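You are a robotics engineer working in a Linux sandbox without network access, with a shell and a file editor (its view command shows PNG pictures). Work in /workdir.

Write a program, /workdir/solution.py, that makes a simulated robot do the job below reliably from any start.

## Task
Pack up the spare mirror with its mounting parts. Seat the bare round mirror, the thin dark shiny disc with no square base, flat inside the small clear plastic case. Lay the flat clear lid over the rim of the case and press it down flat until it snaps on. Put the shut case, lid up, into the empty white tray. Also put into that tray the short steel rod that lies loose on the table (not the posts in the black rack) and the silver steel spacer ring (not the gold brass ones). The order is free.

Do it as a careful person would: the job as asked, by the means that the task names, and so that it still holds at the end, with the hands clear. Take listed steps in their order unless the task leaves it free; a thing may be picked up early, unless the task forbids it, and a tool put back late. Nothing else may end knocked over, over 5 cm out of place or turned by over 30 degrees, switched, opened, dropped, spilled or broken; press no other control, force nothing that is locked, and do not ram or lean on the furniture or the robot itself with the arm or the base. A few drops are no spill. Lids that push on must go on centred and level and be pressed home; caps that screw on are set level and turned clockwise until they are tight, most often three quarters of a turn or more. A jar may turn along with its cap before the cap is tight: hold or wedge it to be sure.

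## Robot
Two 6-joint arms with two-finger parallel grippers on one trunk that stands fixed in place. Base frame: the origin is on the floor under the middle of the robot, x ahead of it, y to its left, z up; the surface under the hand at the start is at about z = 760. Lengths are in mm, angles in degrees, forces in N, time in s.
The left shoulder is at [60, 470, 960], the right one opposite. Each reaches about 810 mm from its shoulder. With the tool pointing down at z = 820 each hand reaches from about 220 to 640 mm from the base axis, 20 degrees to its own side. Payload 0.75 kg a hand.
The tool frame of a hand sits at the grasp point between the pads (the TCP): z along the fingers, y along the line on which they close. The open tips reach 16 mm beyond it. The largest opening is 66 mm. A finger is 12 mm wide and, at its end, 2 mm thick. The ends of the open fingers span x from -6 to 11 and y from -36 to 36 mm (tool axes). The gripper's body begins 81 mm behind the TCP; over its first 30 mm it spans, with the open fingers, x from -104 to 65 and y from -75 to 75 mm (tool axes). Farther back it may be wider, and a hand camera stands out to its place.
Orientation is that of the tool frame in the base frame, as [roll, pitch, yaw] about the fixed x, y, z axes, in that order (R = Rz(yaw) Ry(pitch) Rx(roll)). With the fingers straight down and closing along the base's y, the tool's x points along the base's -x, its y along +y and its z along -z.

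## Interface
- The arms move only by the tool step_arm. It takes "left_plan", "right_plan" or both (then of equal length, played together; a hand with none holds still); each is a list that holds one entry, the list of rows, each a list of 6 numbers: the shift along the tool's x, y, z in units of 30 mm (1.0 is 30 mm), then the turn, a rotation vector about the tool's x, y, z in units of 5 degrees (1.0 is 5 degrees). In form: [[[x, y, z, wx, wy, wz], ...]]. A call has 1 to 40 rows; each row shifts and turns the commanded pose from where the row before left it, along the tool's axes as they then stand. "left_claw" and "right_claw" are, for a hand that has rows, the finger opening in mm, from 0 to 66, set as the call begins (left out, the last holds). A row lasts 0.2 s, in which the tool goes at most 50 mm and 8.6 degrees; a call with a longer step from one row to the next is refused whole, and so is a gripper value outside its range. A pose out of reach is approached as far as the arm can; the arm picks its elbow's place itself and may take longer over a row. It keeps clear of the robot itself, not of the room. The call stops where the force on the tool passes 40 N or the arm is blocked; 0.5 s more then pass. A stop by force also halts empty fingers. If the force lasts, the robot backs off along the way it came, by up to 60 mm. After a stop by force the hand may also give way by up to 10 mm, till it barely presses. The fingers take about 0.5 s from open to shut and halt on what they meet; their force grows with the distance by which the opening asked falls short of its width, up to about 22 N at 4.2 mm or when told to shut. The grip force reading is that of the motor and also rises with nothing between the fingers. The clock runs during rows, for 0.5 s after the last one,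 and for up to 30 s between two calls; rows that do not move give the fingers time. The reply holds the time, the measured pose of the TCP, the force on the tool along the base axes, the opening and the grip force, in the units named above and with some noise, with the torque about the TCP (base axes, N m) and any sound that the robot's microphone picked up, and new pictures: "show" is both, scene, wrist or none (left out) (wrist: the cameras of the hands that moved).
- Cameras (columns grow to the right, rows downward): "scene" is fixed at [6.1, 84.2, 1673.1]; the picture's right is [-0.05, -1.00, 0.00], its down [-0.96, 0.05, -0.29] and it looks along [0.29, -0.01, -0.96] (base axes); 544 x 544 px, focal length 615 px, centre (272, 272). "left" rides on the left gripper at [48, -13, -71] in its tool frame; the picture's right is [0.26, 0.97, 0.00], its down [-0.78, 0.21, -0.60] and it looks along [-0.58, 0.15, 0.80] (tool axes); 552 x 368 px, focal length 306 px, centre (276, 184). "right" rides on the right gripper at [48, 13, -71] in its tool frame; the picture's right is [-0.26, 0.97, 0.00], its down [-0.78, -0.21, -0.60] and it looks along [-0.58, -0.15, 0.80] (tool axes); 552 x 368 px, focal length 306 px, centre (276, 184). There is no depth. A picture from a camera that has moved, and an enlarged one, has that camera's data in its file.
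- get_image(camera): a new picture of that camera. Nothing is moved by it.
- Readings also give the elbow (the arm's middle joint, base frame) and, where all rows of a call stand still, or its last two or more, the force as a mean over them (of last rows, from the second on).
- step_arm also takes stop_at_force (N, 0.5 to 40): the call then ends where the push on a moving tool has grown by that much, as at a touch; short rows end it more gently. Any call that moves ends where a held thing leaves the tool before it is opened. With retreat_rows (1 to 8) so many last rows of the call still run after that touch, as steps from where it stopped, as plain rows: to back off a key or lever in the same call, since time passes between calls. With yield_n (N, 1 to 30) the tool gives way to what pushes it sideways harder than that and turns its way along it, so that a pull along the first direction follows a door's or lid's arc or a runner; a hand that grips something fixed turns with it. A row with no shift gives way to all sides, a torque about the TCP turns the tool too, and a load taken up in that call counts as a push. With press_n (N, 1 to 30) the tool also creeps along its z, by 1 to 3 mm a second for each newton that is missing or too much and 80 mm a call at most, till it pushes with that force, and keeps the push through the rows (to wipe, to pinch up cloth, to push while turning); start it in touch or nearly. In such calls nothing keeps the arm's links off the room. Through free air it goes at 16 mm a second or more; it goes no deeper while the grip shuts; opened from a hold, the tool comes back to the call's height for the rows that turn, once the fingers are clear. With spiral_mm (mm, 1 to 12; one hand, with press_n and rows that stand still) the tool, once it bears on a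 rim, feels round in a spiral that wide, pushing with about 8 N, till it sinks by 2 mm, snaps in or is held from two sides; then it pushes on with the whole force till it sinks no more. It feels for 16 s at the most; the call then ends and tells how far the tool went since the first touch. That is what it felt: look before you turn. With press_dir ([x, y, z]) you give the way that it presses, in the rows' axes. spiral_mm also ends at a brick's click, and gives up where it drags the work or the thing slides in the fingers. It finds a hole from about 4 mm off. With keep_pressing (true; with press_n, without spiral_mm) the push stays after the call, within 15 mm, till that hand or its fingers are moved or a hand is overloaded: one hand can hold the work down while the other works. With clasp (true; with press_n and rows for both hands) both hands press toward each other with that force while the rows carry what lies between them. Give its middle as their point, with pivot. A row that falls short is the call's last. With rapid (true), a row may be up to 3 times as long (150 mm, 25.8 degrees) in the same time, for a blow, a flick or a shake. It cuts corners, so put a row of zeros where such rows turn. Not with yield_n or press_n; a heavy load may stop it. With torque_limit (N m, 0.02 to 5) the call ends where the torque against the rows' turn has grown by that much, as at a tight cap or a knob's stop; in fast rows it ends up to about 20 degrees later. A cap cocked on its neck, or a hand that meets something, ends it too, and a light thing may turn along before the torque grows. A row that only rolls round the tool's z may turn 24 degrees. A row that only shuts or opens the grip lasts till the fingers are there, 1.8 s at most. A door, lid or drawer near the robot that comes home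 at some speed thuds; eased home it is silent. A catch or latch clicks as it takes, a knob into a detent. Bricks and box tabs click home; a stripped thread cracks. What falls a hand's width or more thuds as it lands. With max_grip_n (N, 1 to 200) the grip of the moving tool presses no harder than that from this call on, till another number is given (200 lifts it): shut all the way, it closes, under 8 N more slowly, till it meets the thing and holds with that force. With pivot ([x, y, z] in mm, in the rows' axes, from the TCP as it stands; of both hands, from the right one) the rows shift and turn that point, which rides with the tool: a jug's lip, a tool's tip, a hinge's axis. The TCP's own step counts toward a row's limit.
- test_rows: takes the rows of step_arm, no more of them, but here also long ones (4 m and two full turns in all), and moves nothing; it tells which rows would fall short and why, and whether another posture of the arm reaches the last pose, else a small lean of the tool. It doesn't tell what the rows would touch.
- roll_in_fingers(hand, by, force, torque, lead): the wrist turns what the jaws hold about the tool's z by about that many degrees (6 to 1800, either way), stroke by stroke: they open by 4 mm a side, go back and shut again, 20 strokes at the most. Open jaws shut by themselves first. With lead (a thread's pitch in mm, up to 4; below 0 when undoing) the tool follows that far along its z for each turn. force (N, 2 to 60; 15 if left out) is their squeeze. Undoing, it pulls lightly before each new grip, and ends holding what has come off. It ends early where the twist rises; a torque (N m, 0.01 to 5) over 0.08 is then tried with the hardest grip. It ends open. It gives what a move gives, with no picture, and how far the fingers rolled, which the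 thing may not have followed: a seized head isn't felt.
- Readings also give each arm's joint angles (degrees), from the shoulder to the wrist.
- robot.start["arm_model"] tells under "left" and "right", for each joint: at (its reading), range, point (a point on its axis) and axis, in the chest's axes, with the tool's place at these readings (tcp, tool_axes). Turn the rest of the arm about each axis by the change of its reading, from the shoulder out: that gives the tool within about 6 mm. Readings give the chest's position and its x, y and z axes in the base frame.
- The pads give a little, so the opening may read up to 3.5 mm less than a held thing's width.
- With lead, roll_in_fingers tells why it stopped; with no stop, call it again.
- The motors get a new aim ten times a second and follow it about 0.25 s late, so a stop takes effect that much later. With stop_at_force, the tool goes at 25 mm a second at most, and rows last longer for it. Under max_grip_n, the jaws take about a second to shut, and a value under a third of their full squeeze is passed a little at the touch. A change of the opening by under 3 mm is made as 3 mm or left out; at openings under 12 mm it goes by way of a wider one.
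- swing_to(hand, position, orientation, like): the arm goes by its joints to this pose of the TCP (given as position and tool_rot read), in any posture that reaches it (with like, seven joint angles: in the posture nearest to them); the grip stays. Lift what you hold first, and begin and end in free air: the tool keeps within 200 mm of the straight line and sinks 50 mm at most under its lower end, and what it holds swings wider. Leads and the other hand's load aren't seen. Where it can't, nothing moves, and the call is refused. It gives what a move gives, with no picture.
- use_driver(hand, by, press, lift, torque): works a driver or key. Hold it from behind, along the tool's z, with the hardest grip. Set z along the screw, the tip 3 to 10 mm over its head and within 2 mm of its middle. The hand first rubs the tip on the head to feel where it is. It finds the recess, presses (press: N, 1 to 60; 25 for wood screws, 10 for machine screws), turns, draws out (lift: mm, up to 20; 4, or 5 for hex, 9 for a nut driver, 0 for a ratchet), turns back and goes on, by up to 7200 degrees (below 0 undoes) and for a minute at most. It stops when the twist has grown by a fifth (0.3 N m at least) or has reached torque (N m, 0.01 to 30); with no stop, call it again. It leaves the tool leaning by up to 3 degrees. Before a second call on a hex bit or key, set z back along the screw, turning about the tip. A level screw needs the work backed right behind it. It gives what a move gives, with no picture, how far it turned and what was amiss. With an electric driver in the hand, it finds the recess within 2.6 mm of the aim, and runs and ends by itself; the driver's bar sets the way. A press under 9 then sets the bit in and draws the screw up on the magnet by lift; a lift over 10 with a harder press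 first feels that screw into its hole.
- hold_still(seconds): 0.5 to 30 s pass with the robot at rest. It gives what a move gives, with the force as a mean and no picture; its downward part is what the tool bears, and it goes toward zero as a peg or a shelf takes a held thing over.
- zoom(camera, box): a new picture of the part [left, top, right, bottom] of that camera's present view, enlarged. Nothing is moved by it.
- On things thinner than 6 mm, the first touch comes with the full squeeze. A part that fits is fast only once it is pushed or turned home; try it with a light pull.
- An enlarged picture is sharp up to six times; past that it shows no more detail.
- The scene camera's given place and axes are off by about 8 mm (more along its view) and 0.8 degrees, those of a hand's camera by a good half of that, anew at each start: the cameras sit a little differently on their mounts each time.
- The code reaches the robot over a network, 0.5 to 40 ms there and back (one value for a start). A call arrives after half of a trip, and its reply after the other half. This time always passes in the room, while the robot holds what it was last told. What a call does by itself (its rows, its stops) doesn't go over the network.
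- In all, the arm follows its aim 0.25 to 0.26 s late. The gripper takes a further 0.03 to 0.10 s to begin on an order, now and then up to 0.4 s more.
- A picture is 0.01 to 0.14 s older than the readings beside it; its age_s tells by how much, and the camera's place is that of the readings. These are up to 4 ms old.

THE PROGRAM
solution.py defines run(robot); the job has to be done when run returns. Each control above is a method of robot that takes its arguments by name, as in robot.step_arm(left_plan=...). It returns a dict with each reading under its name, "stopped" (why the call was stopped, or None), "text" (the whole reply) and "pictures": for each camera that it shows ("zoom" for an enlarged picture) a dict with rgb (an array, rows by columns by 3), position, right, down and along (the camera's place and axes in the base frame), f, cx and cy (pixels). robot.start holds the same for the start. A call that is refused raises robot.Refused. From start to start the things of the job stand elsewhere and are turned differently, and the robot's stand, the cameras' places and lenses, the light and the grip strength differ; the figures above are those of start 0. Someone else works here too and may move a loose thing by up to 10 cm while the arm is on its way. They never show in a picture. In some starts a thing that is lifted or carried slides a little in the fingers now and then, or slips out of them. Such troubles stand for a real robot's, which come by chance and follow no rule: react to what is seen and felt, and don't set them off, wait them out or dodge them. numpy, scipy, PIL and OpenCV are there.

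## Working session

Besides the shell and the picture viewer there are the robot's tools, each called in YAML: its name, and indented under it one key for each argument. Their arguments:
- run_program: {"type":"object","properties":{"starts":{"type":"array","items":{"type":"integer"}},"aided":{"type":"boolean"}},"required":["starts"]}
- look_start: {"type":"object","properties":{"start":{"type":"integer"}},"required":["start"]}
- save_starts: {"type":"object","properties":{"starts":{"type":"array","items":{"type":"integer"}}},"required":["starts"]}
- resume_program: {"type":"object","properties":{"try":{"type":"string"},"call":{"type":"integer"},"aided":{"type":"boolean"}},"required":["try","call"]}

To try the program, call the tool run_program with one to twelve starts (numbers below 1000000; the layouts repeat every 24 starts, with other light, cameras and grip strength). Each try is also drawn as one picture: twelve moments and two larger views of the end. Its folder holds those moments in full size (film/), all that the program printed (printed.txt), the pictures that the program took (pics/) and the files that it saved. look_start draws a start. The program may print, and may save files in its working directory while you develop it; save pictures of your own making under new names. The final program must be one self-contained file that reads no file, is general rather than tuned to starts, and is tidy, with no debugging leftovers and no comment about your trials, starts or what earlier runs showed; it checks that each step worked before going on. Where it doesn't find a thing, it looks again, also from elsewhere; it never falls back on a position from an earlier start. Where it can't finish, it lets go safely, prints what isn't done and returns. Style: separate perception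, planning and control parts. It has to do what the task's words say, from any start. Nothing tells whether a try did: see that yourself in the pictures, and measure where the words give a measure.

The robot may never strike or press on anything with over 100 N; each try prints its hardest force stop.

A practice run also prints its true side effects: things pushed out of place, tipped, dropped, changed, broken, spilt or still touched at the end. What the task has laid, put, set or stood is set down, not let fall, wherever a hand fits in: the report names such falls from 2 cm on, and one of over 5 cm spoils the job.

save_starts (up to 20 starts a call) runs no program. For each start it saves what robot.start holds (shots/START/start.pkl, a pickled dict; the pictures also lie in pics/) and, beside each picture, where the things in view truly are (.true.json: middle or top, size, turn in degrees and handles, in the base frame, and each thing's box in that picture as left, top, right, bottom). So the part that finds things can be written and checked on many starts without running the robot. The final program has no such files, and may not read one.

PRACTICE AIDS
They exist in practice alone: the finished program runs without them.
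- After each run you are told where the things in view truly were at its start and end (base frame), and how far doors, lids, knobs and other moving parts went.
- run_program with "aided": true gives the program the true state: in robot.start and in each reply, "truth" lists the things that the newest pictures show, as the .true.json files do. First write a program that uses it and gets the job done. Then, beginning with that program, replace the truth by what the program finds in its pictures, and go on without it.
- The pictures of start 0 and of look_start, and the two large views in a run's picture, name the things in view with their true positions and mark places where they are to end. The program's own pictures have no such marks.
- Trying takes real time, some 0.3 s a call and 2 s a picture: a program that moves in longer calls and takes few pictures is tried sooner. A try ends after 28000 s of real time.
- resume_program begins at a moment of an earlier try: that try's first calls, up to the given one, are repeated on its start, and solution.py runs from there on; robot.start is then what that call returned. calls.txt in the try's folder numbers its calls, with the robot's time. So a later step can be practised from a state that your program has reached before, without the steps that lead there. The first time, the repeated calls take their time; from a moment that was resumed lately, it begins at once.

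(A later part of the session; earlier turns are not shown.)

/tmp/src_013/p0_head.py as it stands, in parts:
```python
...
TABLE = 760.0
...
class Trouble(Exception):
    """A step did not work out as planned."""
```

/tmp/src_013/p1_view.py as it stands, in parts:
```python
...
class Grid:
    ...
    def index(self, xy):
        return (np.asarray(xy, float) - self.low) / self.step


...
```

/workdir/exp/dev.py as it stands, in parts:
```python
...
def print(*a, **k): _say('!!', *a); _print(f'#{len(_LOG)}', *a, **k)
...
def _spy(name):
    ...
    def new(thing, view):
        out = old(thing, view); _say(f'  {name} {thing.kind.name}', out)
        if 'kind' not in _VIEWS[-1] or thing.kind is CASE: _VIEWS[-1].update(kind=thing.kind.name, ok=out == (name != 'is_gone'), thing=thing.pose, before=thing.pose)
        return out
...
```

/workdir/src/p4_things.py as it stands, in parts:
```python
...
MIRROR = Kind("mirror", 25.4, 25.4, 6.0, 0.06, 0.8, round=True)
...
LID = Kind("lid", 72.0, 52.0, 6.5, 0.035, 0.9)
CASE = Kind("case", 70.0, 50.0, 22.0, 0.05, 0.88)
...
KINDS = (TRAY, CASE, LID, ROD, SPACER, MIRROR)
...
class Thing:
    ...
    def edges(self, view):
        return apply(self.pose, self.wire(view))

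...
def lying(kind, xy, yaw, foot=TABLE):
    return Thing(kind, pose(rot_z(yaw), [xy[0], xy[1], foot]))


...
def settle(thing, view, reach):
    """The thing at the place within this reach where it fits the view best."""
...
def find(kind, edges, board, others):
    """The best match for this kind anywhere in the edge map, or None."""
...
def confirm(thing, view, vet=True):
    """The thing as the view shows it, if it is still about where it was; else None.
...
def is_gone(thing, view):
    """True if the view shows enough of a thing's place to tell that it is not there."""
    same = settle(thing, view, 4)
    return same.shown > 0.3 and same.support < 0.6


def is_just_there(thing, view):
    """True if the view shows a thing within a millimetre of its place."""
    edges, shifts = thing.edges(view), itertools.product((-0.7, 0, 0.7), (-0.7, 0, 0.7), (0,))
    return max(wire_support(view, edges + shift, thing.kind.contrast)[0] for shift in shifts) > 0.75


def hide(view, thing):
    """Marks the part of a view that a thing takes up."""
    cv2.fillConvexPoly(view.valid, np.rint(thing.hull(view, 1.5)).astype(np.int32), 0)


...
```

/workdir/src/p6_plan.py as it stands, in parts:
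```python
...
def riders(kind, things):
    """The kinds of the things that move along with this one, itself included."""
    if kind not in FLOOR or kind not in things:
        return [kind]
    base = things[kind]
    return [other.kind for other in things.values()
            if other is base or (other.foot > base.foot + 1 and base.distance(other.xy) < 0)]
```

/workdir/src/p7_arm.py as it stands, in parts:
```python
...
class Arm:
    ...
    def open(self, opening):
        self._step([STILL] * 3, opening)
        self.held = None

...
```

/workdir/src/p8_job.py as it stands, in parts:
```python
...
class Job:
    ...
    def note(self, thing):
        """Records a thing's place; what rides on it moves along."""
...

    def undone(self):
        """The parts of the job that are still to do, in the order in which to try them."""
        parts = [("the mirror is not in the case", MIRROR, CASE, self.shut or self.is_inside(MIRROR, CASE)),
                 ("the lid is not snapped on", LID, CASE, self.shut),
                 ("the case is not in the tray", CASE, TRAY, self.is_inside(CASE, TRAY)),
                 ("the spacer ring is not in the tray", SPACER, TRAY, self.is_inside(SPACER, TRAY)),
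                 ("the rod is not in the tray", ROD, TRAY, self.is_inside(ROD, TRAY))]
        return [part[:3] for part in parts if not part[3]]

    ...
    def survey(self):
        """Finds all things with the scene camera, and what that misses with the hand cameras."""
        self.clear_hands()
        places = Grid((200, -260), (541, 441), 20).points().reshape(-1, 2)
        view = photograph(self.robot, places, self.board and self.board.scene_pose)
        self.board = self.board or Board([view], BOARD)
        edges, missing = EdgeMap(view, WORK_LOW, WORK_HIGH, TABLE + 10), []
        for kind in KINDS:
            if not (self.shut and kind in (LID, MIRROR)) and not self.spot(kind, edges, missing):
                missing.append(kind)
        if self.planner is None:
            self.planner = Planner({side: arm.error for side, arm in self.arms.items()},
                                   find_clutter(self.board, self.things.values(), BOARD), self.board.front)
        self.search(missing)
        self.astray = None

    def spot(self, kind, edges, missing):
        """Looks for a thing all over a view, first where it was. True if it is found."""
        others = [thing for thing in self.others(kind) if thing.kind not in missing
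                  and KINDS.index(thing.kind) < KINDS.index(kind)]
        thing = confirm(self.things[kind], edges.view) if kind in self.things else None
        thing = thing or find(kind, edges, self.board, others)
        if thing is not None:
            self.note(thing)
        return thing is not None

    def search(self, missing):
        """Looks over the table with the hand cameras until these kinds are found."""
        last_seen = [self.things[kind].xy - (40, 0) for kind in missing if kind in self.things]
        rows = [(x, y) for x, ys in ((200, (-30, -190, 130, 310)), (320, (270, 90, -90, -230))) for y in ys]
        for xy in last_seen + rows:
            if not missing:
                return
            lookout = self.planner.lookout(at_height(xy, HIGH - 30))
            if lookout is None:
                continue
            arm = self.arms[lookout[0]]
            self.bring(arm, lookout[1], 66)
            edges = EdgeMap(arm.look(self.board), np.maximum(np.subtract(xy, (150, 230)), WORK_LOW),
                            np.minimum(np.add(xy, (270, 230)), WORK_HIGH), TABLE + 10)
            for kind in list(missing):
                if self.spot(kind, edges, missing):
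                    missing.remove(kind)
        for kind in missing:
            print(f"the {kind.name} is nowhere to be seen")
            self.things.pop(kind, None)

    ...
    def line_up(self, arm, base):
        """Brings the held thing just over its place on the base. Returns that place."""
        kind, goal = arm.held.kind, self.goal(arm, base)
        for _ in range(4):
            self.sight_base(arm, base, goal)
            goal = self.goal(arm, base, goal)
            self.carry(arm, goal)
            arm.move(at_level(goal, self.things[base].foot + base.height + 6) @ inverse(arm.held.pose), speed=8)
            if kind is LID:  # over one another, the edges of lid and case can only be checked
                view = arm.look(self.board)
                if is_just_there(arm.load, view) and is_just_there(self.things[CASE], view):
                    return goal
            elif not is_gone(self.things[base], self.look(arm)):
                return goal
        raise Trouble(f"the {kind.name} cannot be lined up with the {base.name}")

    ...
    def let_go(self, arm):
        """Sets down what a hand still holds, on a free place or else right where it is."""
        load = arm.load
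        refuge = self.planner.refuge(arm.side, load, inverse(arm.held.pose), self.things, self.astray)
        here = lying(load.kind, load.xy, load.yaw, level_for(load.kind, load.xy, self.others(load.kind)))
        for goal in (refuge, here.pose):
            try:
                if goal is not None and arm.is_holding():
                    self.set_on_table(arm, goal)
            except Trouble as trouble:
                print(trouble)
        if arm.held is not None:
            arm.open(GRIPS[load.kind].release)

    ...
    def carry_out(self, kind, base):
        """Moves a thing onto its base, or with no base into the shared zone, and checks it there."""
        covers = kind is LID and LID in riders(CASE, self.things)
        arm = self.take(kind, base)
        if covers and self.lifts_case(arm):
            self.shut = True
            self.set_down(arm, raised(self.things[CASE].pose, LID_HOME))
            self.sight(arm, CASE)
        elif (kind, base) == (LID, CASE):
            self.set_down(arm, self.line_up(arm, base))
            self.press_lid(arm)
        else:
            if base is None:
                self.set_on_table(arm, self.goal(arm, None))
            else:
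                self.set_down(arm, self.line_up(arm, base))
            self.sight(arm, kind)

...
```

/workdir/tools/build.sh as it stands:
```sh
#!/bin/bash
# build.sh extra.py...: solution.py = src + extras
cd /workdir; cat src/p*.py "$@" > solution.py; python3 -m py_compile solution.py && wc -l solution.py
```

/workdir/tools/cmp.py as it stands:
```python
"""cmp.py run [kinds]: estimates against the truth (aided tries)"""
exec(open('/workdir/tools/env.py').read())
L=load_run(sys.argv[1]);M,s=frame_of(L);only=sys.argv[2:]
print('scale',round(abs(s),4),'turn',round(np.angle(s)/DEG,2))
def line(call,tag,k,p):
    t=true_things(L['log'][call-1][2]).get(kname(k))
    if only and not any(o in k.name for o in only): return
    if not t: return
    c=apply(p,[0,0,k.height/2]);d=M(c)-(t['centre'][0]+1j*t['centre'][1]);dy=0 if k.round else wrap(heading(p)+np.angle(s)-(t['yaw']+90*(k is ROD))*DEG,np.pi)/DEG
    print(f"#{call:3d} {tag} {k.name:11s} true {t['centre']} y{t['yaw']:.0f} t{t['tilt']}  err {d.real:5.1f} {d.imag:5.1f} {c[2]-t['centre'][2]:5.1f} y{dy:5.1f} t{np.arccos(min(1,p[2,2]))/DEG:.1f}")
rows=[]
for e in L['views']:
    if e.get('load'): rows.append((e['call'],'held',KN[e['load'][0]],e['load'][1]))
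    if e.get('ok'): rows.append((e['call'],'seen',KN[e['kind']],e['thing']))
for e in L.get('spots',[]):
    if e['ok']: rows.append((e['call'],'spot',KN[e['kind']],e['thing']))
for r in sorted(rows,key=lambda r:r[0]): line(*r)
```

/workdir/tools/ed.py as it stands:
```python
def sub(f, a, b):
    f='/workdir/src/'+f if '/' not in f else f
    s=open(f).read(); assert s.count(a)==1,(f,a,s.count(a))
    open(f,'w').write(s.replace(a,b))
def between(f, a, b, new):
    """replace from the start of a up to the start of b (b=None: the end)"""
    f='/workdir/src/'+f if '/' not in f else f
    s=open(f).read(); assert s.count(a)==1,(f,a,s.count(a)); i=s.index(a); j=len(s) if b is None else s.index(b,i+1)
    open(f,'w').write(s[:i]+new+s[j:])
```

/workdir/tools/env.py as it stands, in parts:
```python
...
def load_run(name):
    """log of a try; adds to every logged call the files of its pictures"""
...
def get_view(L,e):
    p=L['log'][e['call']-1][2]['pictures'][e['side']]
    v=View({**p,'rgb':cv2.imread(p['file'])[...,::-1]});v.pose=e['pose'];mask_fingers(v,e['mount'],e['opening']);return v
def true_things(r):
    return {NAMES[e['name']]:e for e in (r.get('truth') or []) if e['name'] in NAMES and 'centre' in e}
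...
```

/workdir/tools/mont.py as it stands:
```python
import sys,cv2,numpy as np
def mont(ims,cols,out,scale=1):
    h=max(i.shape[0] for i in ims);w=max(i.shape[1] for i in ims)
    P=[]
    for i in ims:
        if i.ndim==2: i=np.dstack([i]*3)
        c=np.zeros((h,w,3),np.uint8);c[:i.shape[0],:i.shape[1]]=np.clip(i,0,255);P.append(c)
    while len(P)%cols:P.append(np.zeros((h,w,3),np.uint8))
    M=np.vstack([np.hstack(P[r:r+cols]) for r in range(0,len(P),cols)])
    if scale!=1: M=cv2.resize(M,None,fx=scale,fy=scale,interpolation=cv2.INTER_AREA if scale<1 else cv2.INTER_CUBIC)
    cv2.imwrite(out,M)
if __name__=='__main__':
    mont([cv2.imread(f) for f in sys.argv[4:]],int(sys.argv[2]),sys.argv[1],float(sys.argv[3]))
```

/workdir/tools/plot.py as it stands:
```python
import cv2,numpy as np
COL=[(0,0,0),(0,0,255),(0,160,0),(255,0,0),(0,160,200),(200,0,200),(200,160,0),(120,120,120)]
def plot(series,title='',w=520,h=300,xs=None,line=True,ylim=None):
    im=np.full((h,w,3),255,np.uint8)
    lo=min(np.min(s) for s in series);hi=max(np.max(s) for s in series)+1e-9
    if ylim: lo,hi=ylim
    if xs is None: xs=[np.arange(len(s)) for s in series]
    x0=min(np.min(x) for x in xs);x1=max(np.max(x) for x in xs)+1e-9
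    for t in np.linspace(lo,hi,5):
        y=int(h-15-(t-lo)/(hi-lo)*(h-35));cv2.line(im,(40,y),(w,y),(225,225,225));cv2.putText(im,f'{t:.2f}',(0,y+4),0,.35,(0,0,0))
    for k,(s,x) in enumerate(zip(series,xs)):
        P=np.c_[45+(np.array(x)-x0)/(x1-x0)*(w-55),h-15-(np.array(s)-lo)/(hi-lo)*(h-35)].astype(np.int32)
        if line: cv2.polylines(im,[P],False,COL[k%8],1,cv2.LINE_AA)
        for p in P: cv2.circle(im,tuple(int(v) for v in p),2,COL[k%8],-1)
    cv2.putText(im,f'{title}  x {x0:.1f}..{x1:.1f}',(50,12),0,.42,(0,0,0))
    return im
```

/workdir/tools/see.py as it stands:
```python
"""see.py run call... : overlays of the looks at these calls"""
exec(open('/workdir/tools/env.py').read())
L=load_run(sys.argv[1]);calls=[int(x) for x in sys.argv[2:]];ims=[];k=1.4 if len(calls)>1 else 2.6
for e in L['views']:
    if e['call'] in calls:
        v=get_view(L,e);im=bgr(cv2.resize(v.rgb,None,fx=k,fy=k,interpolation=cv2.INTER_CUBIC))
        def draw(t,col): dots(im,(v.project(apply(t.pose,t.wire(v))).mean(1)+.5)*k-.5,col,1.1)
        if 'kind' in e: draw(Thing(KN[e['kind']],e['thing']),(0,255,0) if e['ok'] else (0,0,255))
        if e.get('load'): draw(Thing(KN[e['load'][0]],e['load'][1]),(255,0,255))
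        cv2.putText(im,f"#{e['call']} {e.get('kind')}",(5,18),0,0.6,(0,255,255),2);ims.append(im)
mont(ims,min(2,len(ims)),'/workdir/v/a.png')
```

```bash
cd /workdir; cat > /tmp/e5.py <<'EOF'
exec(open('/workdir/tools/ed.py').read())
sub('p8_job.py','''            if not (self.shut and kind in (LID, MIRROR)) and not self.spot(kind, edges, missing):
''','''            if not self.spot(kind, edges, missing):
''')
between('p8_job.py','    def spot(self','    def search(self','''    def spot(self, kind, edges, missing):
        """Looks for a thing all over a view, first where it was. True if its place is known.

        A lid on the case hardly shows from afar. It and the mirror under it are taken to be
        still there, unless the lid is loose and turns up elsewhere.
        """
        covered = kind in (LID, MIRROR) and self.is_covered()
        if covered and (self.shut or kind is MIRROR or CASE in missing):
            return True
        others = [thing for thing in self.others(kind) if thing.kind not in missing
                  and KINDS.index(thing.kind) < KINDS.index(kind)]
        thing = confirm(self.things[kind], edges.view) if kind in self.things and not covered else None
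        thing = thing or find(kind, edges, self.board, others)
        if thing is not None:
            self.note(thing)
        return covered or thing is not None

''')
sub('p8_job.py','''    def undone(self):''','''    def is_covered(self):
        return LID in riders(CASE, self.things)

    def undone(self):''')
sub('p8_job.py','covers = kind is LID and LID in riders(CASE, self.things)','covers = kind is LID and self.is_covered()')
sub('p8_job.py','''            except Trouble as trouble:
                print(trouble)
                move = None''','''            except (Trouble, ValueError, cv2.error, self.robot.Refused) as trouble:
                print(trouble)
                move = None''')
EOF
python3 /tmp/e5.py
cat > /tmp/m1.py <<'EOF'
exec(open('/workdir/tools/env.py').read())
import os
for d in sorted(glob.glob('/workdir/runs/0*')):
    L=load_run(os.path.basename(d)); mirror=None; out=[]
    for e in L['views']:
        if e.get('kind')=='mirror' and e.get('ok'): mirror=e['thing']; case0=None
        if e.get('kind')=='case' and e.get('load') and e['load'][0]=='lid' and e['ok'] and mirror is not None:
            v=get_view(L,e); hide(v,Thing(LID,e['load'][1]))
            t=true_things(L['log'][e['call']-1][2])
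            m=lying(MIRROR,e['thing'][:2,3],0,TABLE+4)
            s=settle(m,v,4)
            out.append(f"#{e['call']} s{s.support:.2f} v{s.shown:.2f} d{np.linalg.norm(s.xy-m.xy):.1f}")
    print(os.path.basename(d),out)
EOF
python3 /tmp/m1.py
```

```text
016_start10 ['#68 s0.75 v0.16 d1.3', '#71 s0.00 v0.00 d0.0']
016_start11 ['#86 s1.00 v0.68 d1.0', '#89 s0.00 v0.00 d0.0']
016_start12 ['#55 s1.00 v0.45 d2.7', '#58 s0.00 v0.00 d0.0']
016_start4 ['#70 s1.00 v0.66 d0.7', '#73 s0.00 v0.00 d0.0']
016_start8 ['#73 s0.00 v0.00 d0.0', '#76 s0.00 v0.00 d0.0']
016_start9 ['#76 s0.00 v0.00 d0.0', '#79 s0.00 v0.00 d0.0']
019_start13 ['#68 s0.00 v0.00 d0.0', '#71 s0.00 v0.00 d0.0']
019_start14 ['#66 s0.97 v0.62 d1.3', '#69 s0.00 v0.00 d0.0']
019_start15 ['#62 s0.85 v1.00 d1.5', '#65 s0.00 v0.00 d0.0']
019_start16 ['#63 s0.83 v0.18 d1.1', '#66 s0.00 v0.00 d0.0']
019_start17 ['#88 s1.00 v0.21 d1.4', '#91 s0.00 v0.00 d0.0']
019_start18 ['#68 s1.00 v0.64 d1.6', '#71 s0.00 v0.00 d0.0']
019_start19 ['#137 s1.00 v0.55 d0.9', '#140 s0.00 v0.00 d0.0']
019_start9 ['#86 s1.00 v0.48 d1.1', '#89 s0.00 v0.00 d0.0']
020_start20 ['#2190 s1.00 v1.00 d0.6', '#2193 s0.00 v0.00 d0.0']
020_start21 ['#79 s0.41 v0.10 d2.4', '#82 s0.00 v0.00 d0.0']
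020_start22 ['#125 s0.95 v1.00 d0.6', '#128 s0.00 v0.00 d0.0']
020_start23 ['#69 s0.67 v0.14 d2.4', '#72 s0.00 v0.00 d0.0']
020_start24 ['#48 s0.98 v0.50 d1.6', '#51 s0.00 v0.00 d0.0']
020_start25 ['#50 s0.00 v0.00 d0.0', '#53 s0.00 v0.00 d0.0']
020_start26 ['#69 s0.00 v0.00 d0.0', '#72 s0.00 v0.00 d0.0']
020_start27 ['#88 s0.92 v0.20 d1.4', '#91 s0.00 v0.00 d0.0']
020_start28 ['#95 s0.75 v0.16 d1.6', '#98 s0.00 v0.00 d0.0']
020_start29 ['#71 s0.96 v0.67 d1.8', '#74 s0.00 v0.00 d0.0']
```

```bash
cd /workdir; sed -i 's/; hide(v,Thing(LID,e\[.load.\]\[1\]))//' /tmp/m1.py; sed -i "s/s=settle(m,v,4)/s=settle(m,v,4); o=[settle(lying(MIRROR,apply(e['thing'],[x,0,0]),0,TABLE+4),v,4).support for x in (-17,17)]/; s/d{np.linalg.norm(s.xy-m.xy):.1f}/d{np.linalg.norm(s.xy-m.xy):.1f} off{o[0]:.2f},{o[1]:.2f}/" /tmp/m1.py; python3 /tmp/m1.py
```

```text
016_start10 ['#68 s0.75 v0.16 d1.3 off0.29,0.00', '#71 s0.90 v1.00 d1.6 off0.39,0.53']
016_start11 ['#86 s1.00 v0.68 d1.0 off0.16,0.46', '#89 s0.85 v1.00 d0.6 off0.29,0.35']
016_start12 ['#55 s1.00 v0.45 d2.7 off0.46,0.00', '#58 s0.89 v1.00 d2.3 off0.34,0.31']
016_start4 ['#70 s1.00 v0.66 d0.7 off0.48,0.38', '#73 s0.91 v1.00 d0.6 off0.47,0.36']
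016_start8 ['#73 s0.00 v0.00 d0.0 off0.00,0.63', '#76 s0.88 v1.00 d1.3 off0.30,0.42']
016_start9 ['#76 s0.00 v0.00 d0.0 off0.52,0.00', '#79 s0.93 v1.00 d2.3 off0.33,0.28']
019_start13 ['#68 s0.00 v0.00 d0.0 off0.00,0.67', '#71 s0.93 v1.00 d0.8 off0.30,0.43']
019_start14 ['#66 s0.97 v0.62 d1.3 off0.35,0.19', '#69 s0.90 v1.00 d1.3 off0.48,0.29']
019_start15 ['#62 s0.85 v1.00 d1.5 off0.43,0.36', '#65 s0.90 v1.00 d0.9 off0.32,0.46']
019_start16 ['#63 s0.83 v0.18 d1.1 off0.41,0.00', '#66 s0.96 v1.00 d0.8 off0.34,0.44']
019_start17 ['#88 s1.00 v0.21 d1.4 off0.28,0.00', '#91 s0.94 v1.00 d2.0 off0.23,0.50']
019_start18 ['#68 s1.00 v0.64 d1.6 off0.00,0.51', '#71 s0.96 v1.00 d2.3 off0.35,0.45']
019_start19 ['#137 s1.00 v0.55 d0.9 off0.00,0.44', '#140 s0.85 v1.00 d0.4 off0.30,0.46']
019_start9 ['#86 s1.00 v0.48 d1.1 off0.34,0.00', '#89 s0.85 v1.00 d0.7 off0.45,0.27']
020_start20 ['#2190 s1.00 v1.00 d0.6 off0.51,0.45', '#2193 s0.93 v1.00 d0.4 off0.39,0.49']
020_start21 ['#79 s0.41 v0.10 d2.4 off0.00,0.41', '#82 s0.87 v1.00 d1.4 off0.31,0.21']
020_start22 ['#125 s0.95 v1.00 d0.6 off0.37,0.69', '#128 s0.95 v1.00 d0.8 off0.31,0.27']
020_start23 ['#69 s0.67 v0.14 d2.4 off0.00,0.22', '#72 s0.89 v1.00 d1.8 off0.41,0.23']
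020_start24 ['#48 s0.98 v0.50 d1.6 off0.00,0.54', '#51 s0.92 v1.00 d1.1 off0.39,0.70']
020_start25 ['#50 s0.00 v0.00 d0.0 off0.00,0.54', '#53 s0.91 v1.00 d0.5 off0.30,0.31']
020_start26 ['#69 s0.00 v0.00 d0.0 off0.00,0.28', '#72 s0.93 v1.00 d0.6 off0.35,0.25']
020_start27 ['#88 s0.92 v0.20 d1.4 off0.00,0.28', '#91 s0.92 v1.00 d1.6 off0.41,0.26']
020_start28 ['#95 s0.75 v0.16 d1.6 off0.00,0.28', '#98 s0.92 v1.00 d0.8 off0.44,0.26']
020_start29 ['#71 s0.96 v0.67 d1.8 off0.33,0.16', '#74 s0.88 v1.00 d1.0 off0.39,0.21']
```

```bash
cd /workdir; cat > /tmp/e6.py <<'EOF'
exec(open('/workdir/tools/ed.py').read())
sub('p8_job.py','''                if is_just_there(arm.load, view) and is_just_there(self.things[CASE], view):
                    return goal
''','''                if is_just_there(arm.load, view) and is_just_there(self.things[CASE], view):
                    if is_gone(self.things[MIRROR], view):
                        raise Trouble("the mirror does not show in the case")
                    return goal
''')
EOF
python3 /tmp/e6.py; sed -i "s/if 'kind' not in _VIEWS\[-1\] or thing.kind is CASE/if 'kind' not in _VIEWS[-1] or thing.kind is CASE/" exp/dev.py; tools/build.sh exp/dev.py
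```

```text
1952 solution.py
```

run_program:
  starts: [20,22,26,19]
  aided: true

```text
start 20: the program ran to its end; ended at 271 s after 175 calls; force stops 0; side effects: none; picture: runs/021_start20/film.png
truly, at the start (base frame, mm): round mirror middle [256.0, -92.0, 763.0], turned -144.0 degrees; edge case top [372.0, -35.0, 764.0], turned -18.0 degrees; clear optics case middle [372.0, -35.0, 771.0], turned -18.0 degrees; drying tray top [386.0, 259.0, 761.0], turned 55.0 degrees; steel post middle [309.0, 100.0, 766.0], turned 58.0 degrees; drying tray middle [386.0, 259.0, 769.0], turned 55.0 degrees; steel spacer middle [287.0, 7.0, 765.0], turned -7.0 degrees; lid middle [535.0, 335.0, 943.0], turned -90.0 degrees; deionised water bottle middle [535.0, 335.0, 854.0], turned -90.0 degrees; lab beaker middle [535.0, 240.0, 807.0], turned -90.0 degrees; lid middle [520.0, 160.0, 810.0], turned -90.0 degrees; optics case lid middle [350.0, -190.0, 763.0], turned -90.0 degrees; crystal jar middle [520.0, 160.0, 786.0], turned -90.0 degrees; long optical post middle [510.0, -70.0, 803.0], turned -90.0 degrees; upper mirror knob middle [517.0, -282.0, 862.0], turned to 0.0 degrees (shut 0.0, open 120.0); short optical post middle [510.0, -110.0, 791.0], turned -90.0 degrees
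truly, at the end (base frame, mm): round mirror middle [369.0, 234.0, 771.0], turned 91.0 degrees; edge case top [370.0, 237.0, 768.0], turned -35.0 degrees; clear optics case middle [370.0, 237.0, 775.0], turned -35.0 degrees; drying tray top [386.0, 259.0, 761.0], turned 55.0 degrees; steel post middle [420.0, 273.0, 770.0], turned 145.0 degrees; drying tray middle [386.0, 259.0, 769.0], turned 55.0 degrees; steel spacer middle [396.0, 303.0, 769.0], turned 63.0 degrees; lid middle [535.0, 335.0, 943.0], turned -90.0 degrees; cured mirror middle [483.0, -450.0, 768.0], turned -98.0 degrees; waveplate lever middle [563.0, -479.0, 854.0], turned to -0.0 degrees (shut 0.0, open 46.0); deionised water bottle middle [535.0, 335.0, 854.0], turned -90.0 degrees; hex key middle [485.0, -590.0, 762.0], turned -90.0 degrees; optics case lid middle [370.0, 237.0, 787.0], turned 145.0 degrees; lower mirror knob middle [541.0, -258.0, 828.0], turned to 0.0 degrees (shut 0.0, open 120.0); filter wheel middle [584.0, -668.0, 845.0], turned to 0.0 degrees (shut 0.0, open 270.0); lab beaker middle [535.0, 240.0, 807.0], turned -90.0 degrees
truly, parts that move: upper mirror knob turns from 0 (shut) to 120 (open) degrees: 0 at the start, 0 to 0 on the way, 0 at the end; lower mirror knob turns from 0 (shut) to 120 (open) degrees: 0 at the start, 0 to 0 on the way, 0 at the end; waveplate lever turns from 0 (shut) to 46 (open) degrees: -0 at the start, -0 to -0 on the way, -0 at the end; filter wheel turns from 0 (shut) to 270 (open) degrees: 0 at the start, 0 to 0 on the way, 0 at the end
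#175 the job is done
calls 175 pics 53 cpu 14

start 22: the program ran to its end; ended at 580 s after 364 calls; force stops 0; side effects: none; picture: runs/021_start22/film.png
truly, at the start (base frame, mm): round mirror middle [247.0, -49.0, 763.0], turned 132.0 degrees; edge case top [434.0, 21.0, 764.0], turned 50.0 degrees; clear optics case middle [434.0, 21.0, 771.0], turned 50.0 degrees; drying tray top [383.0, 333.0, 761.0], turned -178.0 degrees; steel post middle [314.0, 66.0, 766.0], turned 41.0 degrees; drying tray middle [383.0, 333.0, 769.0], turned -178.0 degrees; steel spacer middle [335.0, 211.0, 765.0], turned -97.0 degrees; lid middle [535.0, 435.0, 943.0], turned -90.0 degrees; lid middle [520.0, 260.0, 810.0], turned -90.0 degrees; optics case lid middle [350.0, -90.0, 763.0], turned -90.0 degrees; deionised water bottle middle [535.0, 435.0, 854.0], turned -90.0 degrees; lab beaker middle [535.0, 340.0, 807.0], turned -90.0 degrees; upper mirror knob middle [517.0, -182.0, 862.0], turned to 0.0 degrees (shut 0.0, open 120.0); crystal jar middle [520.0, 260.0, 786.0], turned -90.0 degrees; long optical post middle [510.0, 30.0, 803.0], turned -90.0 degrees; short optical post middle [510.0, -10.0, 791.0], turned -90.0 degrees
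truly, at the end (base frame, mm): round mirror middle [410.0, 333.0, 771.0], turned 178.0 degrees; edge case top [410.0, 335.0, 768.0], turned 92.0 degrees; clear optics case middle [410.0, 335.0, 775.0], turned 92.0 degrees; drying tray top [383.0, 333.0, 761.0], turned -178.0 degrees; steel post middle [346.0, 354.0, 770.0], turned 91.0 degrees; drying tray middle [383.0, 333.0, 769.0], turned -178.0 degrees; steel spacer middle [353.0, 315.0, 769.0], turned -142.0 degrees; lid middle [535.0, 435.0, 943.0], turned -90.0 degrees; optics case lid middle [410.0, 335.0, 787.0], turned -89.0 degrees; deionised water bottle middle [535.0, 435.0, 854.0], turned -90.0 degrees; hex key middle [485.0, -490.0, 762.0], turned -90.0 degrees; waveplate lever middle [564.0, -379.0, 854.0], turned to -0.0 degrees (shut 0.0, open 46.0); cured mirror middle [483.0, -350.0, 768.0], turned -98.0 degrees; filter wheel middle [584.0, -568.0, 845.0], turned to 0.0 degrees (shut 0.0, open 270.0); beam shutter middle [560.0, -642.0, 865.0], slid to 0.0 (shut 0.0, open 25.0); lab beaker middle [535.0, 340.0, 807.0], turned -90.0 degrees
truly, parts that move: upper mirror knob turns from 0 (shut) to 120 (open) degrees: 0 at the start, 0 to 0 on the way, 0 at the end; lower mirror knob turns from 0 (shut) to 120 (open) degrees: 0 at the start, 0 to 0 on the way, 0 at the end; waveplate lever turns from 0 (shut) to 46 (open) degrees: -0 at the start, -0 to -0 on the way, -0 at the end; filter wheel turns from 0 (shut) to 270 (open) degrees: 0 at the start, 0 to 0 on the way, 0 at the end; beam shutter slides from 0 (shut) to 25 (open) mm: 0 at the start, 0 to 0 on the way, 0 at the end
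#145 the lid cannot be lined up with the case
#229 the lid cannot be lined up with the case
#364 the job is done
calls 364 pics 118 cpu 32

start 26: the program ran to its end; ended at 359 s after 209 calls; force stops 0; side effects: none; picture: runs/021_start26/film.png
truly, at the start (base frame, mm): round mirror middle [229.0, -107.0, 763.0], turned -36.0 degrees; edge case top [339.0, 78.0, 764.0], turned -126.0 degrees; clear optics case middle [339.0, 78.0, 771.0], turned -126.0 degrees; drying tray top [392.0, 219.0, 761.0], turned 86.0 degrees; steel post middle [448.0, -49.0, 766.0], turned -60.0 degrees; drying tray middle [392.0, 219.0, 769.0], turned 86.0 degrees; steel spacer middle [278.0, 3.0, 765.0], turned 42.0 degrees; optics case lid middle [350.0, -140.0, 763.0], turned -90.0 degrees; long optical post middle [510.0, -20.0, 803.0], turned -90.0 degrees; short optical post middle [510.0, -60.0, 791.0], turned -90.0 degrees; post rack middle [510.0, -80.0, 773.0], turned -90.0 degrees; upper mirror knob middle [517.0, -232.0, 862.0], turned to 0.0 degrees (shut 0.0, open 120.0); lid middle [535.0, 385.0, 943.0], turned -90.0 degrees; lower mirror knob middle [541.0, -208.0, 828.0], turned to 0.0 degrees (shut 0.0, open 120.0); lid middle [520.0, 210.0, 810.0], turned -90.0 degrees; thumbscrew middle [508.0, 87.0, 775.0], turned -90.0 degrees
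truly, at the end (base frame, mm): round mirror middle [395.0, 247.0, 771.0], turned 52.0 degrees; edge case top [395.0, 248.0, 768.0], turned 176.0 degrees; clear optics case middle [395.0, 248.0, 775.0], turned 176.0 degrees; drying tray top [392.0, 219.0, 761.0], turned 86.0 degrees; steel post middle [410.0, 186.0, 770.0], turned -4.0 degrees; drying tray middle [392.0, 219.0, 769.0], turned 86.0 degrees; steel spacer middle [373.0, 188.0, 769.0], turned 112.0 degrees; waveplate lever middle [564.0, -428.0, 854.0], turned to -0.0 degrees (shut 0.0, open 46.0); cured mirror middle [483.0, -400.0, 768.0], turned -98.0 degrees; hex key middle [485.0, -540.0, 762.0], turned -90.0 degrees; upper mirror knob middle [517.0, -232.0, 862.0], turned to 0.0 degrees (shut 0.0, open 120.0); filter wheel middle [584.0, -618.0, 845.0], turned to 0.0 degrees (shut 0.0, open 270.0); optics case lid middle [395.0, 248.0, 787.0], turned 176.0 degrees; lower mirror knob middle [541.0, -208.0, 828.0], turned to 0.0 degrees (shut 0.0, open 120.0); lab beaker middle [535.0, 290.0, 807.0], turned -90.0 degrees; lid middle [520.0, 210.0, 810.0], turned -90.0 degrees
truly, parts that move: upper mirror knob turns from 0 (shut) to 120 (open) degrees: 0 at the start, 0 to 0 on the way, 0 at the end; lower mirror knob turns from 0 (shut) to 120 (open) degrees: 0 at the start, 0 to 0 on the way, 0 at the end; waveplate lever turns from 0 (shut) to 46 (open) degrees: -0 at the start, -0 to -0 on the way, -0 at the end; filter wheel turns from 0 (shut) to 270 (open) degrees: 0 at the start, 0 to 0 on the way, 0 at the end
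#209 the job is done
calls 209 pics 54 cpu 16

start 19: the program ran to its end; ended at 329 s after 211 calls; force stops 0; side effects: none; picture: runs/021_start19/film.png
truly, at the start (base frame, mm): round mirror middle [245.0, -4.0, 763.0], turned 109.0 degrees; edge case top [425.0, -8.0, 764.0], turned 178.0 degrees; clear optics case middle [425.0, -8.0, 771.0], turned 178.0 degrees; drying tray top [368.0, 225.0, 761.0], turned 175.0 degrees; steel post middle [411.0, 60.0, 766.0], turned 108.0 degrees; drying tray middle [368.0, 225.0, 769.0], turned 175.0 degrees; steel spacer middle [314.0, 10.0, 765.0], turned 46.0 degrees; lid middle [535.0, 385.0, 943.0], turned -90.0 degrees; lid middle [520.0, 210.0, 810.0], turned -90.0 degrees; deionised water bottle middle [535.0, 385.0, 854.0], turned -90.0 degrees; lab beaker middle [535.0, 290.0, 807.0], turned -90.0 degrees; crystal jar middle [520.0, 210.0, 786.0], turned -90.0 degrees; optics case lid middle [350.0, -140.0, 763.0], turned -90.0 degrees; thumbscrew middle [508.0, 133.0, 775.0], turned -90.0 degrees; long optical post middle [510.0, -20.0, 803.0], turned -90.0 degrees; thumbscrew middle [532.0, 110.0, 775.0], turned -90.0 degrees
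truly, at the end (base frame, mm): round mirror middle [396.0, 227.0, 771.0], turned -107.0 degrees; edge case top [397.0, 225.0, 768.0], turned -95.0 degrees; clear optics case middle [397.0, 225.0, 775.0], turned -95.0 degrees; drying tray top [368.0, 225.0, 761.0], turned 175.0 degrees; steel post middle [338.0, 250.0, 770.0], turned 85.0 degrees; drying tray middle [368.0, 225.0, 769.0], turned 175.0 degrees; steel spacer middle [341.0, 210.0, 769.0], turned 55.0 degrees; waveplate lever middle [564.0, -429.0, 854.0], turned to -0.0 degrees (shut 0.0, open 46.0); cured mirror middle [483.0, -400.0, 768.0], turned -98.0 degrees; deionised water bottle middle [535.0, 385.0, 854.0], turned -90.0 degrees; hex key middle [485.0, -540.0, 762.0], turned -90.0 degrees; upper mirror knob middle [517.0, -232.0, 862.0], turned to 0.0 degrees (shut 0.0, open 120.0); filter wheel middle [584.0, -618.0, 845.0], turned to 0.0 degrees (shut 0.0, open 270.0); optics case lid middle [397.0, 225.0, 787.0], turned -95.0 degrees; lab beaker middle [535.0, 290.0, 807.0], turned -90.0 degrees; lower mirror knob middle [541.0, -208.0, 828.0], turned to 0.0 degrees (shut 0.0, open 120.0)
truly, parts that move: upper mirror knob turns from 0 (shut) to 120 (open) degrees: 0 at the start, 0 to 0 on the way, 0 at the end; lower mirror knob turns from 0 (shut) to 120 (open) degrees: 0 at the start, 0 to 0 on the way, 0 at the end; waveplate lever turns from 0 (shut) to 46 (open) degrees: -0 at the start, -0 to -0 on the way, -0 at the end; filter wheel turns from 0 (shut) to 270 (open) degrees: 0 at the start, 0 to 0 on the way, 0 at the end
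#211 the job is done
calls 211 pics 61 cpu 18
```

```bash
cd /workdir; grep -v 'lowered' runs/021_start22/trace.txt | cut -c1-170 | awk -F'[# ]' '$2>=100 && $2<=300' | head -120
```

```text
#101   held lid (6.9,-0.1,-1.8 y-0.4 t0.3) w51.3 
#110   r sees lid: (273.9,-0.6,760.0 y-0.1 t0.0) moved 0.5 s0.98 v1.00 hand (252.5,-1.2,804.8 y0.5 t0.1) 
#110 PLAN lid -> case right cost 29.3
#112   r sees lid: (274.0,-0.6,760.0 y-0.0 t0.0) moved 0.1 s0.96 v1.00 hand (250.3,-0.2,806.9 y-0.1 t15.9) 
#114   r sees lid: (273.9,-0.6,759.9 y0.0 t0.0) moved 0.1 s0.95 v1.00 hand (265.7,-1.0,771.2 y0.2 t15.7) 
#117   grip w51.3
#119   held lid (7.3,0.1,-5.0 y0.5 t15.5) w51.3 
#121   held lid (7.6,0.2,-5.7 y0.3 t15.1) w51.3 
#121   r sees case: (442.4,22.5,760.0 y49.7 t0.0) moved 3.8 s0.88 v0.39 hand (366.6,43.3,802.3 y49.3 t15.4) 
#124   is_just_there lid True
#124   is_just_there case False
#125   held lid (7.3,0.0,-5.2 y0.3 t15.4) w51.3 
#128   held lid (7.2,0.1,-5.1 y0.6 t15.7) w51.3 
#128   r sees case: (442.4,22.5,760.0 y49.8 t0.0) moved 0.1 s0.88 v0.41 hand (368.9,43.4,804.3 y49.1 t15.9) 
#131   is_just_there lid True
#131   is_just_there case False
#132   held lid (7.5,0.0,-5.1 y0.4 t15.9) w51.3 UNLOCATED
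#135   held lid (7.2,0.1,-5.0 y0.5 t15.7) w51.3 
#135   r sees case: (442.4,22.5,760.0 y49.8 t0.0) moved 0.0 s0.87 v0.41 hand (367.6,44.9,805.7 y49.2 t16.3) 
#138   is_just_there lid True
#138   is_just_there case False
#139   held lid (7.4,-0.1,-5.3 y0.3 t15.4) w51.3 UNLOCATED
#142   held lid (7.1,0.1,-5.1 y0.6 t16.0) w51.3 
#142   r sees case: (442.4,22.5,760.0 y49.8 t0.0) moved 0.0 s0.87 v0.41 hand (367.6,44.3,805.8 y49.3 t15.6) 
#145   is_just_there lid True
#145   is_just_there case False
#145 !! the lid cannot be lined up with the case
#148   held lid (7.3,0.1,-5.0 y0.6 t15.6) w51.3 
#168   spot tray: (394.5,331.3,760.1 y1.7 t0.0) s0.94
#168   spot case: (444.2,21.0,760.0 y49.6 t0.0) s1.00
#168   spot lid: (356.1,39.1,760.0 y49.9 t0.0) s0.99
#168   spot rod: (361.9,357.5,763.8 y-179.5 t0.0) s0.44
#168   spot spacer ring: (364.0,313.3,763.8 y-43.5 t0.0) s0.96
#168   spot mirror: (443.3,20.0,763.9 y-40.1 t0.0) s1.00
#168 PLAN lid -> None left cost 0.7
#170   l sees lid: (355.9,38.9,760.0 y49.9 t0.0) moved 0.3 s0.87 v1.00 hand (342.3,25.6,796.8 y50.4 t1.3) 
#172   l sees lid: (356.2,39.0,759.9 y49.7 t0.0) moved 0.4 s0.93 v1.00 hand (351.3,35.9,766.4 y49.8 t0.7) 
#177   grip w51.3
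#180   held lid (7.1,-0.0,-1.0 y0.0 t0.9) w51.3 
#188   l sees lid: (275.1,0.5,760.0 y0.2 t0.0) moved 0.4 s0.96 v1.00 hand (251.6,-0.5,806.7 y-0.2 t0.6) 
#188 PLAN lid -> case right cost 30.4
#192   r sees lid: (275.2,0.5,760.0 y0.2 t0.0) moved 0.1 s0.97 v1.00 hand (251.9,-6.2,794.3 y0.7 t15.9) 
#194   r sees lid: (275.3,0.5,760.0 y0.3 t0.0) moved 0.1 s0.95 v0.99 hand (268.7,-2.0,769.2 y0.4 t15.8) 
#201   grip w51.3
#203   held lid (6.1,0.0,-4.2 y0.2 t15.9) w51.3 
#205   held lid (6.5,0.0,-5.2 y-0.4 t15.2) w51.3 
#205   r sees case: (442.4,22.6,760.0 y49.7 t0.0) moved 2.4 s0.88 v0.39 hand (368.2,44.1,801.3 y49.1 t15.8) 
#208   is_just_there lid True
#208   is_just_there case False
#209   held lid (6.1,-0.0,-4.4 y-0.1 t15.8) w51.3 
#212   held lid (6.1,-0.1,-4.4 y-0.1 t15.9) w51.3 
#212   r sees case: (442.4,22.7,760.0 y49.7 t0.0) moved 0.1 s0.88 v0.40 hand (368.8,43.7,803.8 y50.0 t15.8) 
#215   is_just_there lid True
#215   is_just_there case False
#216   held lid (6.1,-0.1,-4.3 y-0.0 t15.7) w51.3 
#219   held lid (6.0,-0.1,-4.2 y-0.0 t16.0) w51.3 
#219   r sees case: (442.5,22.5,760.0 y49.8 t0.0) moved 0.2 s0.87 v0.41 hand (369.1,44.4,802.5 y50.1 t15.8) 
#222   is_just_there lid True
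#222   is_just_there case False
#223   held lid (6.1,-0.0,-4.2 y0.0 t16.1) w51.3 UNLOCATED
#226   held lid (6.0,-0.0,-4.2 y0.2 t16.2) w51.3 
#226   r sees case: (442.4,22.5,760.0 y49.8 t0.0) moved 0.1 s0.87 v0.42 hand (369.4,45.9,803.6 y49.9 t16.3) 
#229   is_just_there lid True
#229   is_just_there case False
#229 !! the lid cannot be lined up with the case
#232   held lid (6.3,-0.3,-4.7 y0.2 t15.7) w51.3 
#249   spot tray: (394.5,331.3,760.1 y1.6 t0.0) s0.93
#249   spot case: (444.2,21.0,760.0 y49.6 t0.0) s1.00
#249   spot lid: (354.6,38.5,760.0 y49.3 t0.0) s1.00
#249   spot rod: (361.9,357.5,763.9 y-179.4 t0.0) s0.44
#249   spot spacer ring: (364.0,313.3,763.8 y-43.5 t0.0) s0.96
#249   spot mirror: (443.3,20.0,763.9 y-40.1 t0.0) s1.00
#249 PLAN lid -> None left cost 0.6
#251   l sees lid: (354.5,38.4,760.0 y49.4 t0.0) moved 0.2 s0.92 v1.00 hand (342.9,27.2,796.2 y49.5 t1.6) 
#253   l sees lid: (354.7,38.5,759.9 y49.3 t0.0) moved 0.2 s0.93 v1.00 hand (350.0,34.5,769.0 y49.5 t0.5) 
#258   grip w51.3
#261   held lid (7.0,0.1,-2.5 y0.2 t0.1) w51.3 
#269   l sees lid: (273.4,1.3,760.0 y-0.2 t0.0) moved 0.6 s0.97 v1.00 hand (251.3,2.0,807.4 y-0.3 t0.6) 
#269 PLAN lid -> case right cost 30.4
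#273   r sees lid: (273.5,1.4,760.0 y-0.3 t0.0) moved 0.1 s0.97 v1.00 hand (251.4,-4.5,793.6 y0.1 t16.0) 
#275   r sees lid: (273.5,1.4,760.0 y-0.3 t0.0) moved 0.0 s0.95 v1.00 hand (267.5,-0.1,768.1 y-0.1 t16.0) 
#280   grip w51.3
#282   held lid (5.7,-0.0,-5.0 y-0.1 t15.8) w51.3 
#284   held lid (5.5,-0.3,-4.6 y0.4 t16.1) w51.3 
#284   r sees case: (442.3,22.6,760.0 y49.7 t0.0) moved 2.4 s0.88 v0.38 hand (368.7,44.8,799.9 y49.5 t15.5) 
#287   is_just_there lid True
#287   is_just_there case True
#287   is_gone mirror False
```

```bash
cd /workdir; python3 tools/cmp.py 021_start22 case | head -30; python3 tools/see.py 021_start22 121 124 284 287; grep -v 'lowered' runs/021_start22/trace.txt | cut -c1-170 | awk -F'[# ]' '$2<=100 || $2>=287' | grep -v '  held'
```

```text
scale 0.9994 turn 0.57
# 10 spot case        true [434.0, 21.0, 771.0] y50 t0  err   0.2  -0.2   0.0 y  0.4 t0.0
# 78 seen case        true [434.0, 21.0, 771.0] y50 t0  err   0.4  -0.1   0.0 y  0.4 t0.0
# 81 seen case        true [434.0, 21.0, 771.0] y50 t0  err   0.4  -0.1   0.0 y  0.4 t0.0
#121 seen case        true [436.0, 23.0, 771.0] y50 t0  err  -1.6   1.7   0.0 y  0.3 t0.0
#128 seen case        true [436.0, 23.0, 771.0] y50 t0  err  -1.5   1.7   0.0 y  0.4 t0.0
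#135 seen case        true [436.0, 23.0, 771.0] y50 t0  err  -1.6   1.7  -0.0 y  0.3 t0.0
#142 seen case        true [436.0, 23.0, 771.0] y50 t0  err  -1.6   1.8  -0.0 y  0.4 t0.0
#168 spot case        true [436.0, 23.0, 771.0] y50 t0  err   0.2   0.3  -0.0 y  0.1 t0.0
#205 seen case        true [436.0, 23.0, 771.0] y50 t0  err  -1.6   1.9  -0.0 y  0.3 t0.0
#212 seen case        true [436.0, 23.0, 771.0] y50 t0  err  -1.5   1.9  -0.0 y  0.3 t0.0
#219 seen case        true [436.0, 23.0, 771.0] y50 t0  err  -1.5   1.8  -0.0 y  0.4 t0.0
#226 seen case        true [436.0, 23.0, 771.0] y50 t0  err  -1.5   1.8  -0.0 y  0.3 t0.0
#249 spot case        true [436.0, 23.0, 771.0] y50 t0  err   0.2   0.3  -0.0 y  0.1 t0.0
#284 seen case        true [436.0, 23.0, 771.0] y50 t0  err  -1.6   1.8  -0.0 y  0.3 t0.0
#287 seen case        true [436.0, 23.0, 771.0] y50 t0  err  -1.6   1.8  -0.0 y  0.3 t0.0
#312 seen case        true [437.0, 24.0, 771.0] y50 t0  err   0.5   0.2  -0.0 y  0.4 t0.0
#314 seen case        true [437.0, 24.0, 771.0] y50 t0  err   0.5   0.2  -0.1 y  0.4 t0.0
#316 seen case        true [437.0, 24.0, 771.0] y50 t0  err   0.6   0.1  -0.0 y  0.0 t0.0
#322 held case        true [269.0, 2.0, 816.0] y0 t1  err  -0.2  -0.5  -0.8 y  0.2 t0.7
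#328 seen case        true [268.0, -1.0, 771.0] y0 t0  err  -0.3   0.1  -0.0 y -0.4 t0.0
#332 seen case        true [268.0, -1.0, 771.0] y0 t0  err   0.1   0.1  -0.1 y -0.5 t0.0
#334 seen case        true [268.0, -1.0, 771.0] y0 t0  err  -0.3  -0.2  -0.0 y -0.0 t0.0
#340 held case        true [268.0, 0.0, 812.0] y0 t0  err  -0.4  -0.3  -0.5 y -0.4 t0.1
#342 held case        true [397.0, 319.0, 814.0] y93 t1  err   0.5  -0.9  -0.4 y -0.4 t1.2
#345 held case        true [411.0, 335.0, 794.0] y92 t0  err   0.4  -0.6  -0.1 y  0.2 t0.3
#352 seen case        true [410.0, 335.0, 775.0] y92 t0  err   0.1   0.1  -0.1 y  0.2 t0.0
#364 spot case        true [410.0, 335.0, 775.0] y92 t0  err   0.6  -0.4  -0.1 y  0.1 t0.0
#10   spot tray: (394.6,331.3,760.0 y1.6 t0.0) s0.96
#10   spot case: (442.1,18.6,760.0 y49.9 t0.0) s1.00
#10   spot lid: (356.8,-91.4,760.0 y89.4 t0.0) s1.00
#10   spot rod: (322.3,64.8,760.0 y130.8 t0.0) s1.00
#10   spot spacer ring: (345.2,209.7,760.0 y0.0 t0.0) s1.00
#10   spot mirror: NO
#14   spot mirror: (254.4,-49.4,760.0 y0.0 t0.0) s1.00
#14 PLAN spacer ring -> tray left cost 0.0
#20   l sees spacer ring: (345.1,209.7,760.0 y0.0 t0.0) moved 0.1 s0.98 v1.00 hand (346.3,210.3,804.4 y-0.3 t0.3) 
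#22   l sees spacer ring: (345.0,209.6,759.9 y0.0 t0.0) moved 0.1 s0.98 v1.00 hand (343.9,209.7,775.1 y-0.2 t0.4) 
#27   grip w24.0
#31   l sees tray: (394.6,331.3,760.0 y1.6 t0.0) kept 0.0 s0.96 v1.00 hand (347.8,345.0,804.7 y-43.6 t1.0) 
#34   is_gone tray False
#41   l sees spacer ring: (363.8,313.0,763.8 y-43.6 t0.0) moved 0.3 s0.75 v1.00 hand (366.3,313.6,810.1 y-43.2 t1.5) 
#41 PLAN rod -> tray left cost 0.0
#43   l sees rod: (322.6,64.6,760.0 y130.6 t0.0) moved 0.4 s0.94 v1.00 hand (317.7,70.9,800.0 y-49.2 t1.1) 
#45   l sees rod: (322.6,64.5,759.9 y130.6 t0.0) moved 0.0 s0.91 v1.00 hand (321.5,66.0,775.6 y-49.7 t0.4) 
#52   grip w11.6
#56   l sees tray: (394.6,331.3,760.0 y1.6 t0.0) kept 0.0 s0.96 v1.00 hand (348.6,325.8,803.3 y2.4 t0.9) 
#59   is_gone tray False
#66   l sees rod: (360.1,357.2,763.8 y-179.0 t0.0) moved 4.5 s0.45 v1.00 hand (352.9,350.5,811.5 y0.6 t4.4) 
#66 PLAN mirror -> case left cost 17.1
#68   l sees mirror: (254.2,-49.3,759.9 y0.0 t0.0) moved 0.2 s0.99 v1.00 hand (253.4,-43.4,795.1 y-45.1 t6.9) 
#70   l sees mirror: (254.3,-49.4,759.9 y0.0 t0.0) moved 0.1 s0.97 v1.00 hand (252.9,-48.0,767.8 y-44.8 t7.6) 
#74   grip w24.3
#78   l sees case: (442.4,18.7,760.0 y49.9 t0.0) moved 0.3 s0.94 v0.48 hand (380.0,37.6,803.2 y-39.7 t8.0) 
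#81   is_gone case False
#88   l sees mirror: (443.3,20.0,764.0 y-39.7 t0.0) moved 1.4 s0.98 v1.00 hand (441.7,18.6,802.0 y-39.3 t7.4) 
#88 PLAN lid -> None right cost 1.2
#92   r sees lid: (356.8,-91.6,760.0 y89.5 t0.0) moved 0.2 s0.95 v1.00 hand (358.8,-120.2,802.5 y89.8 t1.3) 
#94   r sees lid: (356.7,-91.6,759.9 y89.4 t0.0) moved 0.1 s0.93 v1.00 hand (357.4,-100.0,769.5 y88.8 t0.4) 
#98   grip w51.3
#287   is_just_there lid True
#287   is_just_there case True
#287   is_gone mirror False
#303    {}  F [-6.3, -6.4, 9.5] p [436.1, 22.1, 805.4]
#304    {}  F [8.8, 12.1, 12.9] p [436.0, 21.9, 805.4]
#305    {}  F [1.1, 4.1, 14.8] p [436.1, 21.7, 805.3]
#306    {}  F [1.6, 3.0, 17.3] p [436.3, 21.5, 805.1]
#307    {}  F [-9.1, -11.7, 17.7] p [435.9, 20.5, 805.3]
#308    {'heard': 'snap'}  F [2.8, 2.8, 23.8] p [437.0, 18.7, 804.2]
#309    {}  F [-10.9, -14.6, -0.2] p [437.4, 19.3, 804.7]
#312   r sees case: (445.5,22.0,760.0 y49.8 t0.0) moved 3.2 s1.00 v0.96 hand (430.8,11.9,812.0 y48.8 t16.4) 
#312 PLAN case -> None right cost 33.3
#314   r sees case: (445.4,21.9,759.9 y49.8 t0.0) moved 0.1 s0.99 v0.96 hand (434.5,10.4,806.5 y49.7 t15.9) 
#316   r sees case: (445.5,21.9,760.0 y49.5 t0.0) moved 0.1 s0.99 v0.88 hand (446.1,22.0,788.0 y49.8 t16.1) 
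#319   grip w49.6
#328   r sees case: (275.3,-1.5,760.0 y-1.0 t0.0) moved 0.4 s0.98 v0.94 hand (260.8,-0.3,809.1 y-0.4 t15.9) 
#328 PLAN case -> tray left cost 1.6
#332   l sees case: (275.7,-1.5,759.9 y-1.0 t0.0) moved 0.4 s0.92 v1.00 hand (261.8,4.8,795.1 y-1.0 t1.7) 
#334   l sees case: (275.3,-1.8,760.0 y-0.6 t0.0) moved 0.5 s0.91 v0.95 hand (275.2,0.6,785.0 y-1.1 t0.7) 
#338   grip w49.3
#342   l sees tray: (394.5,331.3,760.1 y1.6 t0.0) kept 0.0 s0.93 v1.00 hand (408.5,315.0,809.7 y92.1 t1.5) 
#345   is_gone tray False
#352   l sees case: (421.2,333.3,763.9 y91.6 t0.0) moved 1.3 s0.99 v1.00 hand (423.4,315.1,813.1 y91.7 t0.9) 
#364   spot tray: (394.5,331.3,760.1 y1.6 t0.0) s0.94
#364   spot case: (421.7,332.8,763.9 y91.6 t0.0) s0.98
#364   spot lid: (421.5,333.9,784.2 y91.1 t0.0) s1.00
#364   spot rod: (361.0,357.5,763.9 y-179.5 t0.0) s0.45
#364   spot spacer ring: (364.1,313.3,763.9 y-43.6 t0.0) s0.96
#364   spot mirror: (421.7,331.4,767.8 y2.0 t0.0) s1.00
#364 !! the job is done
```

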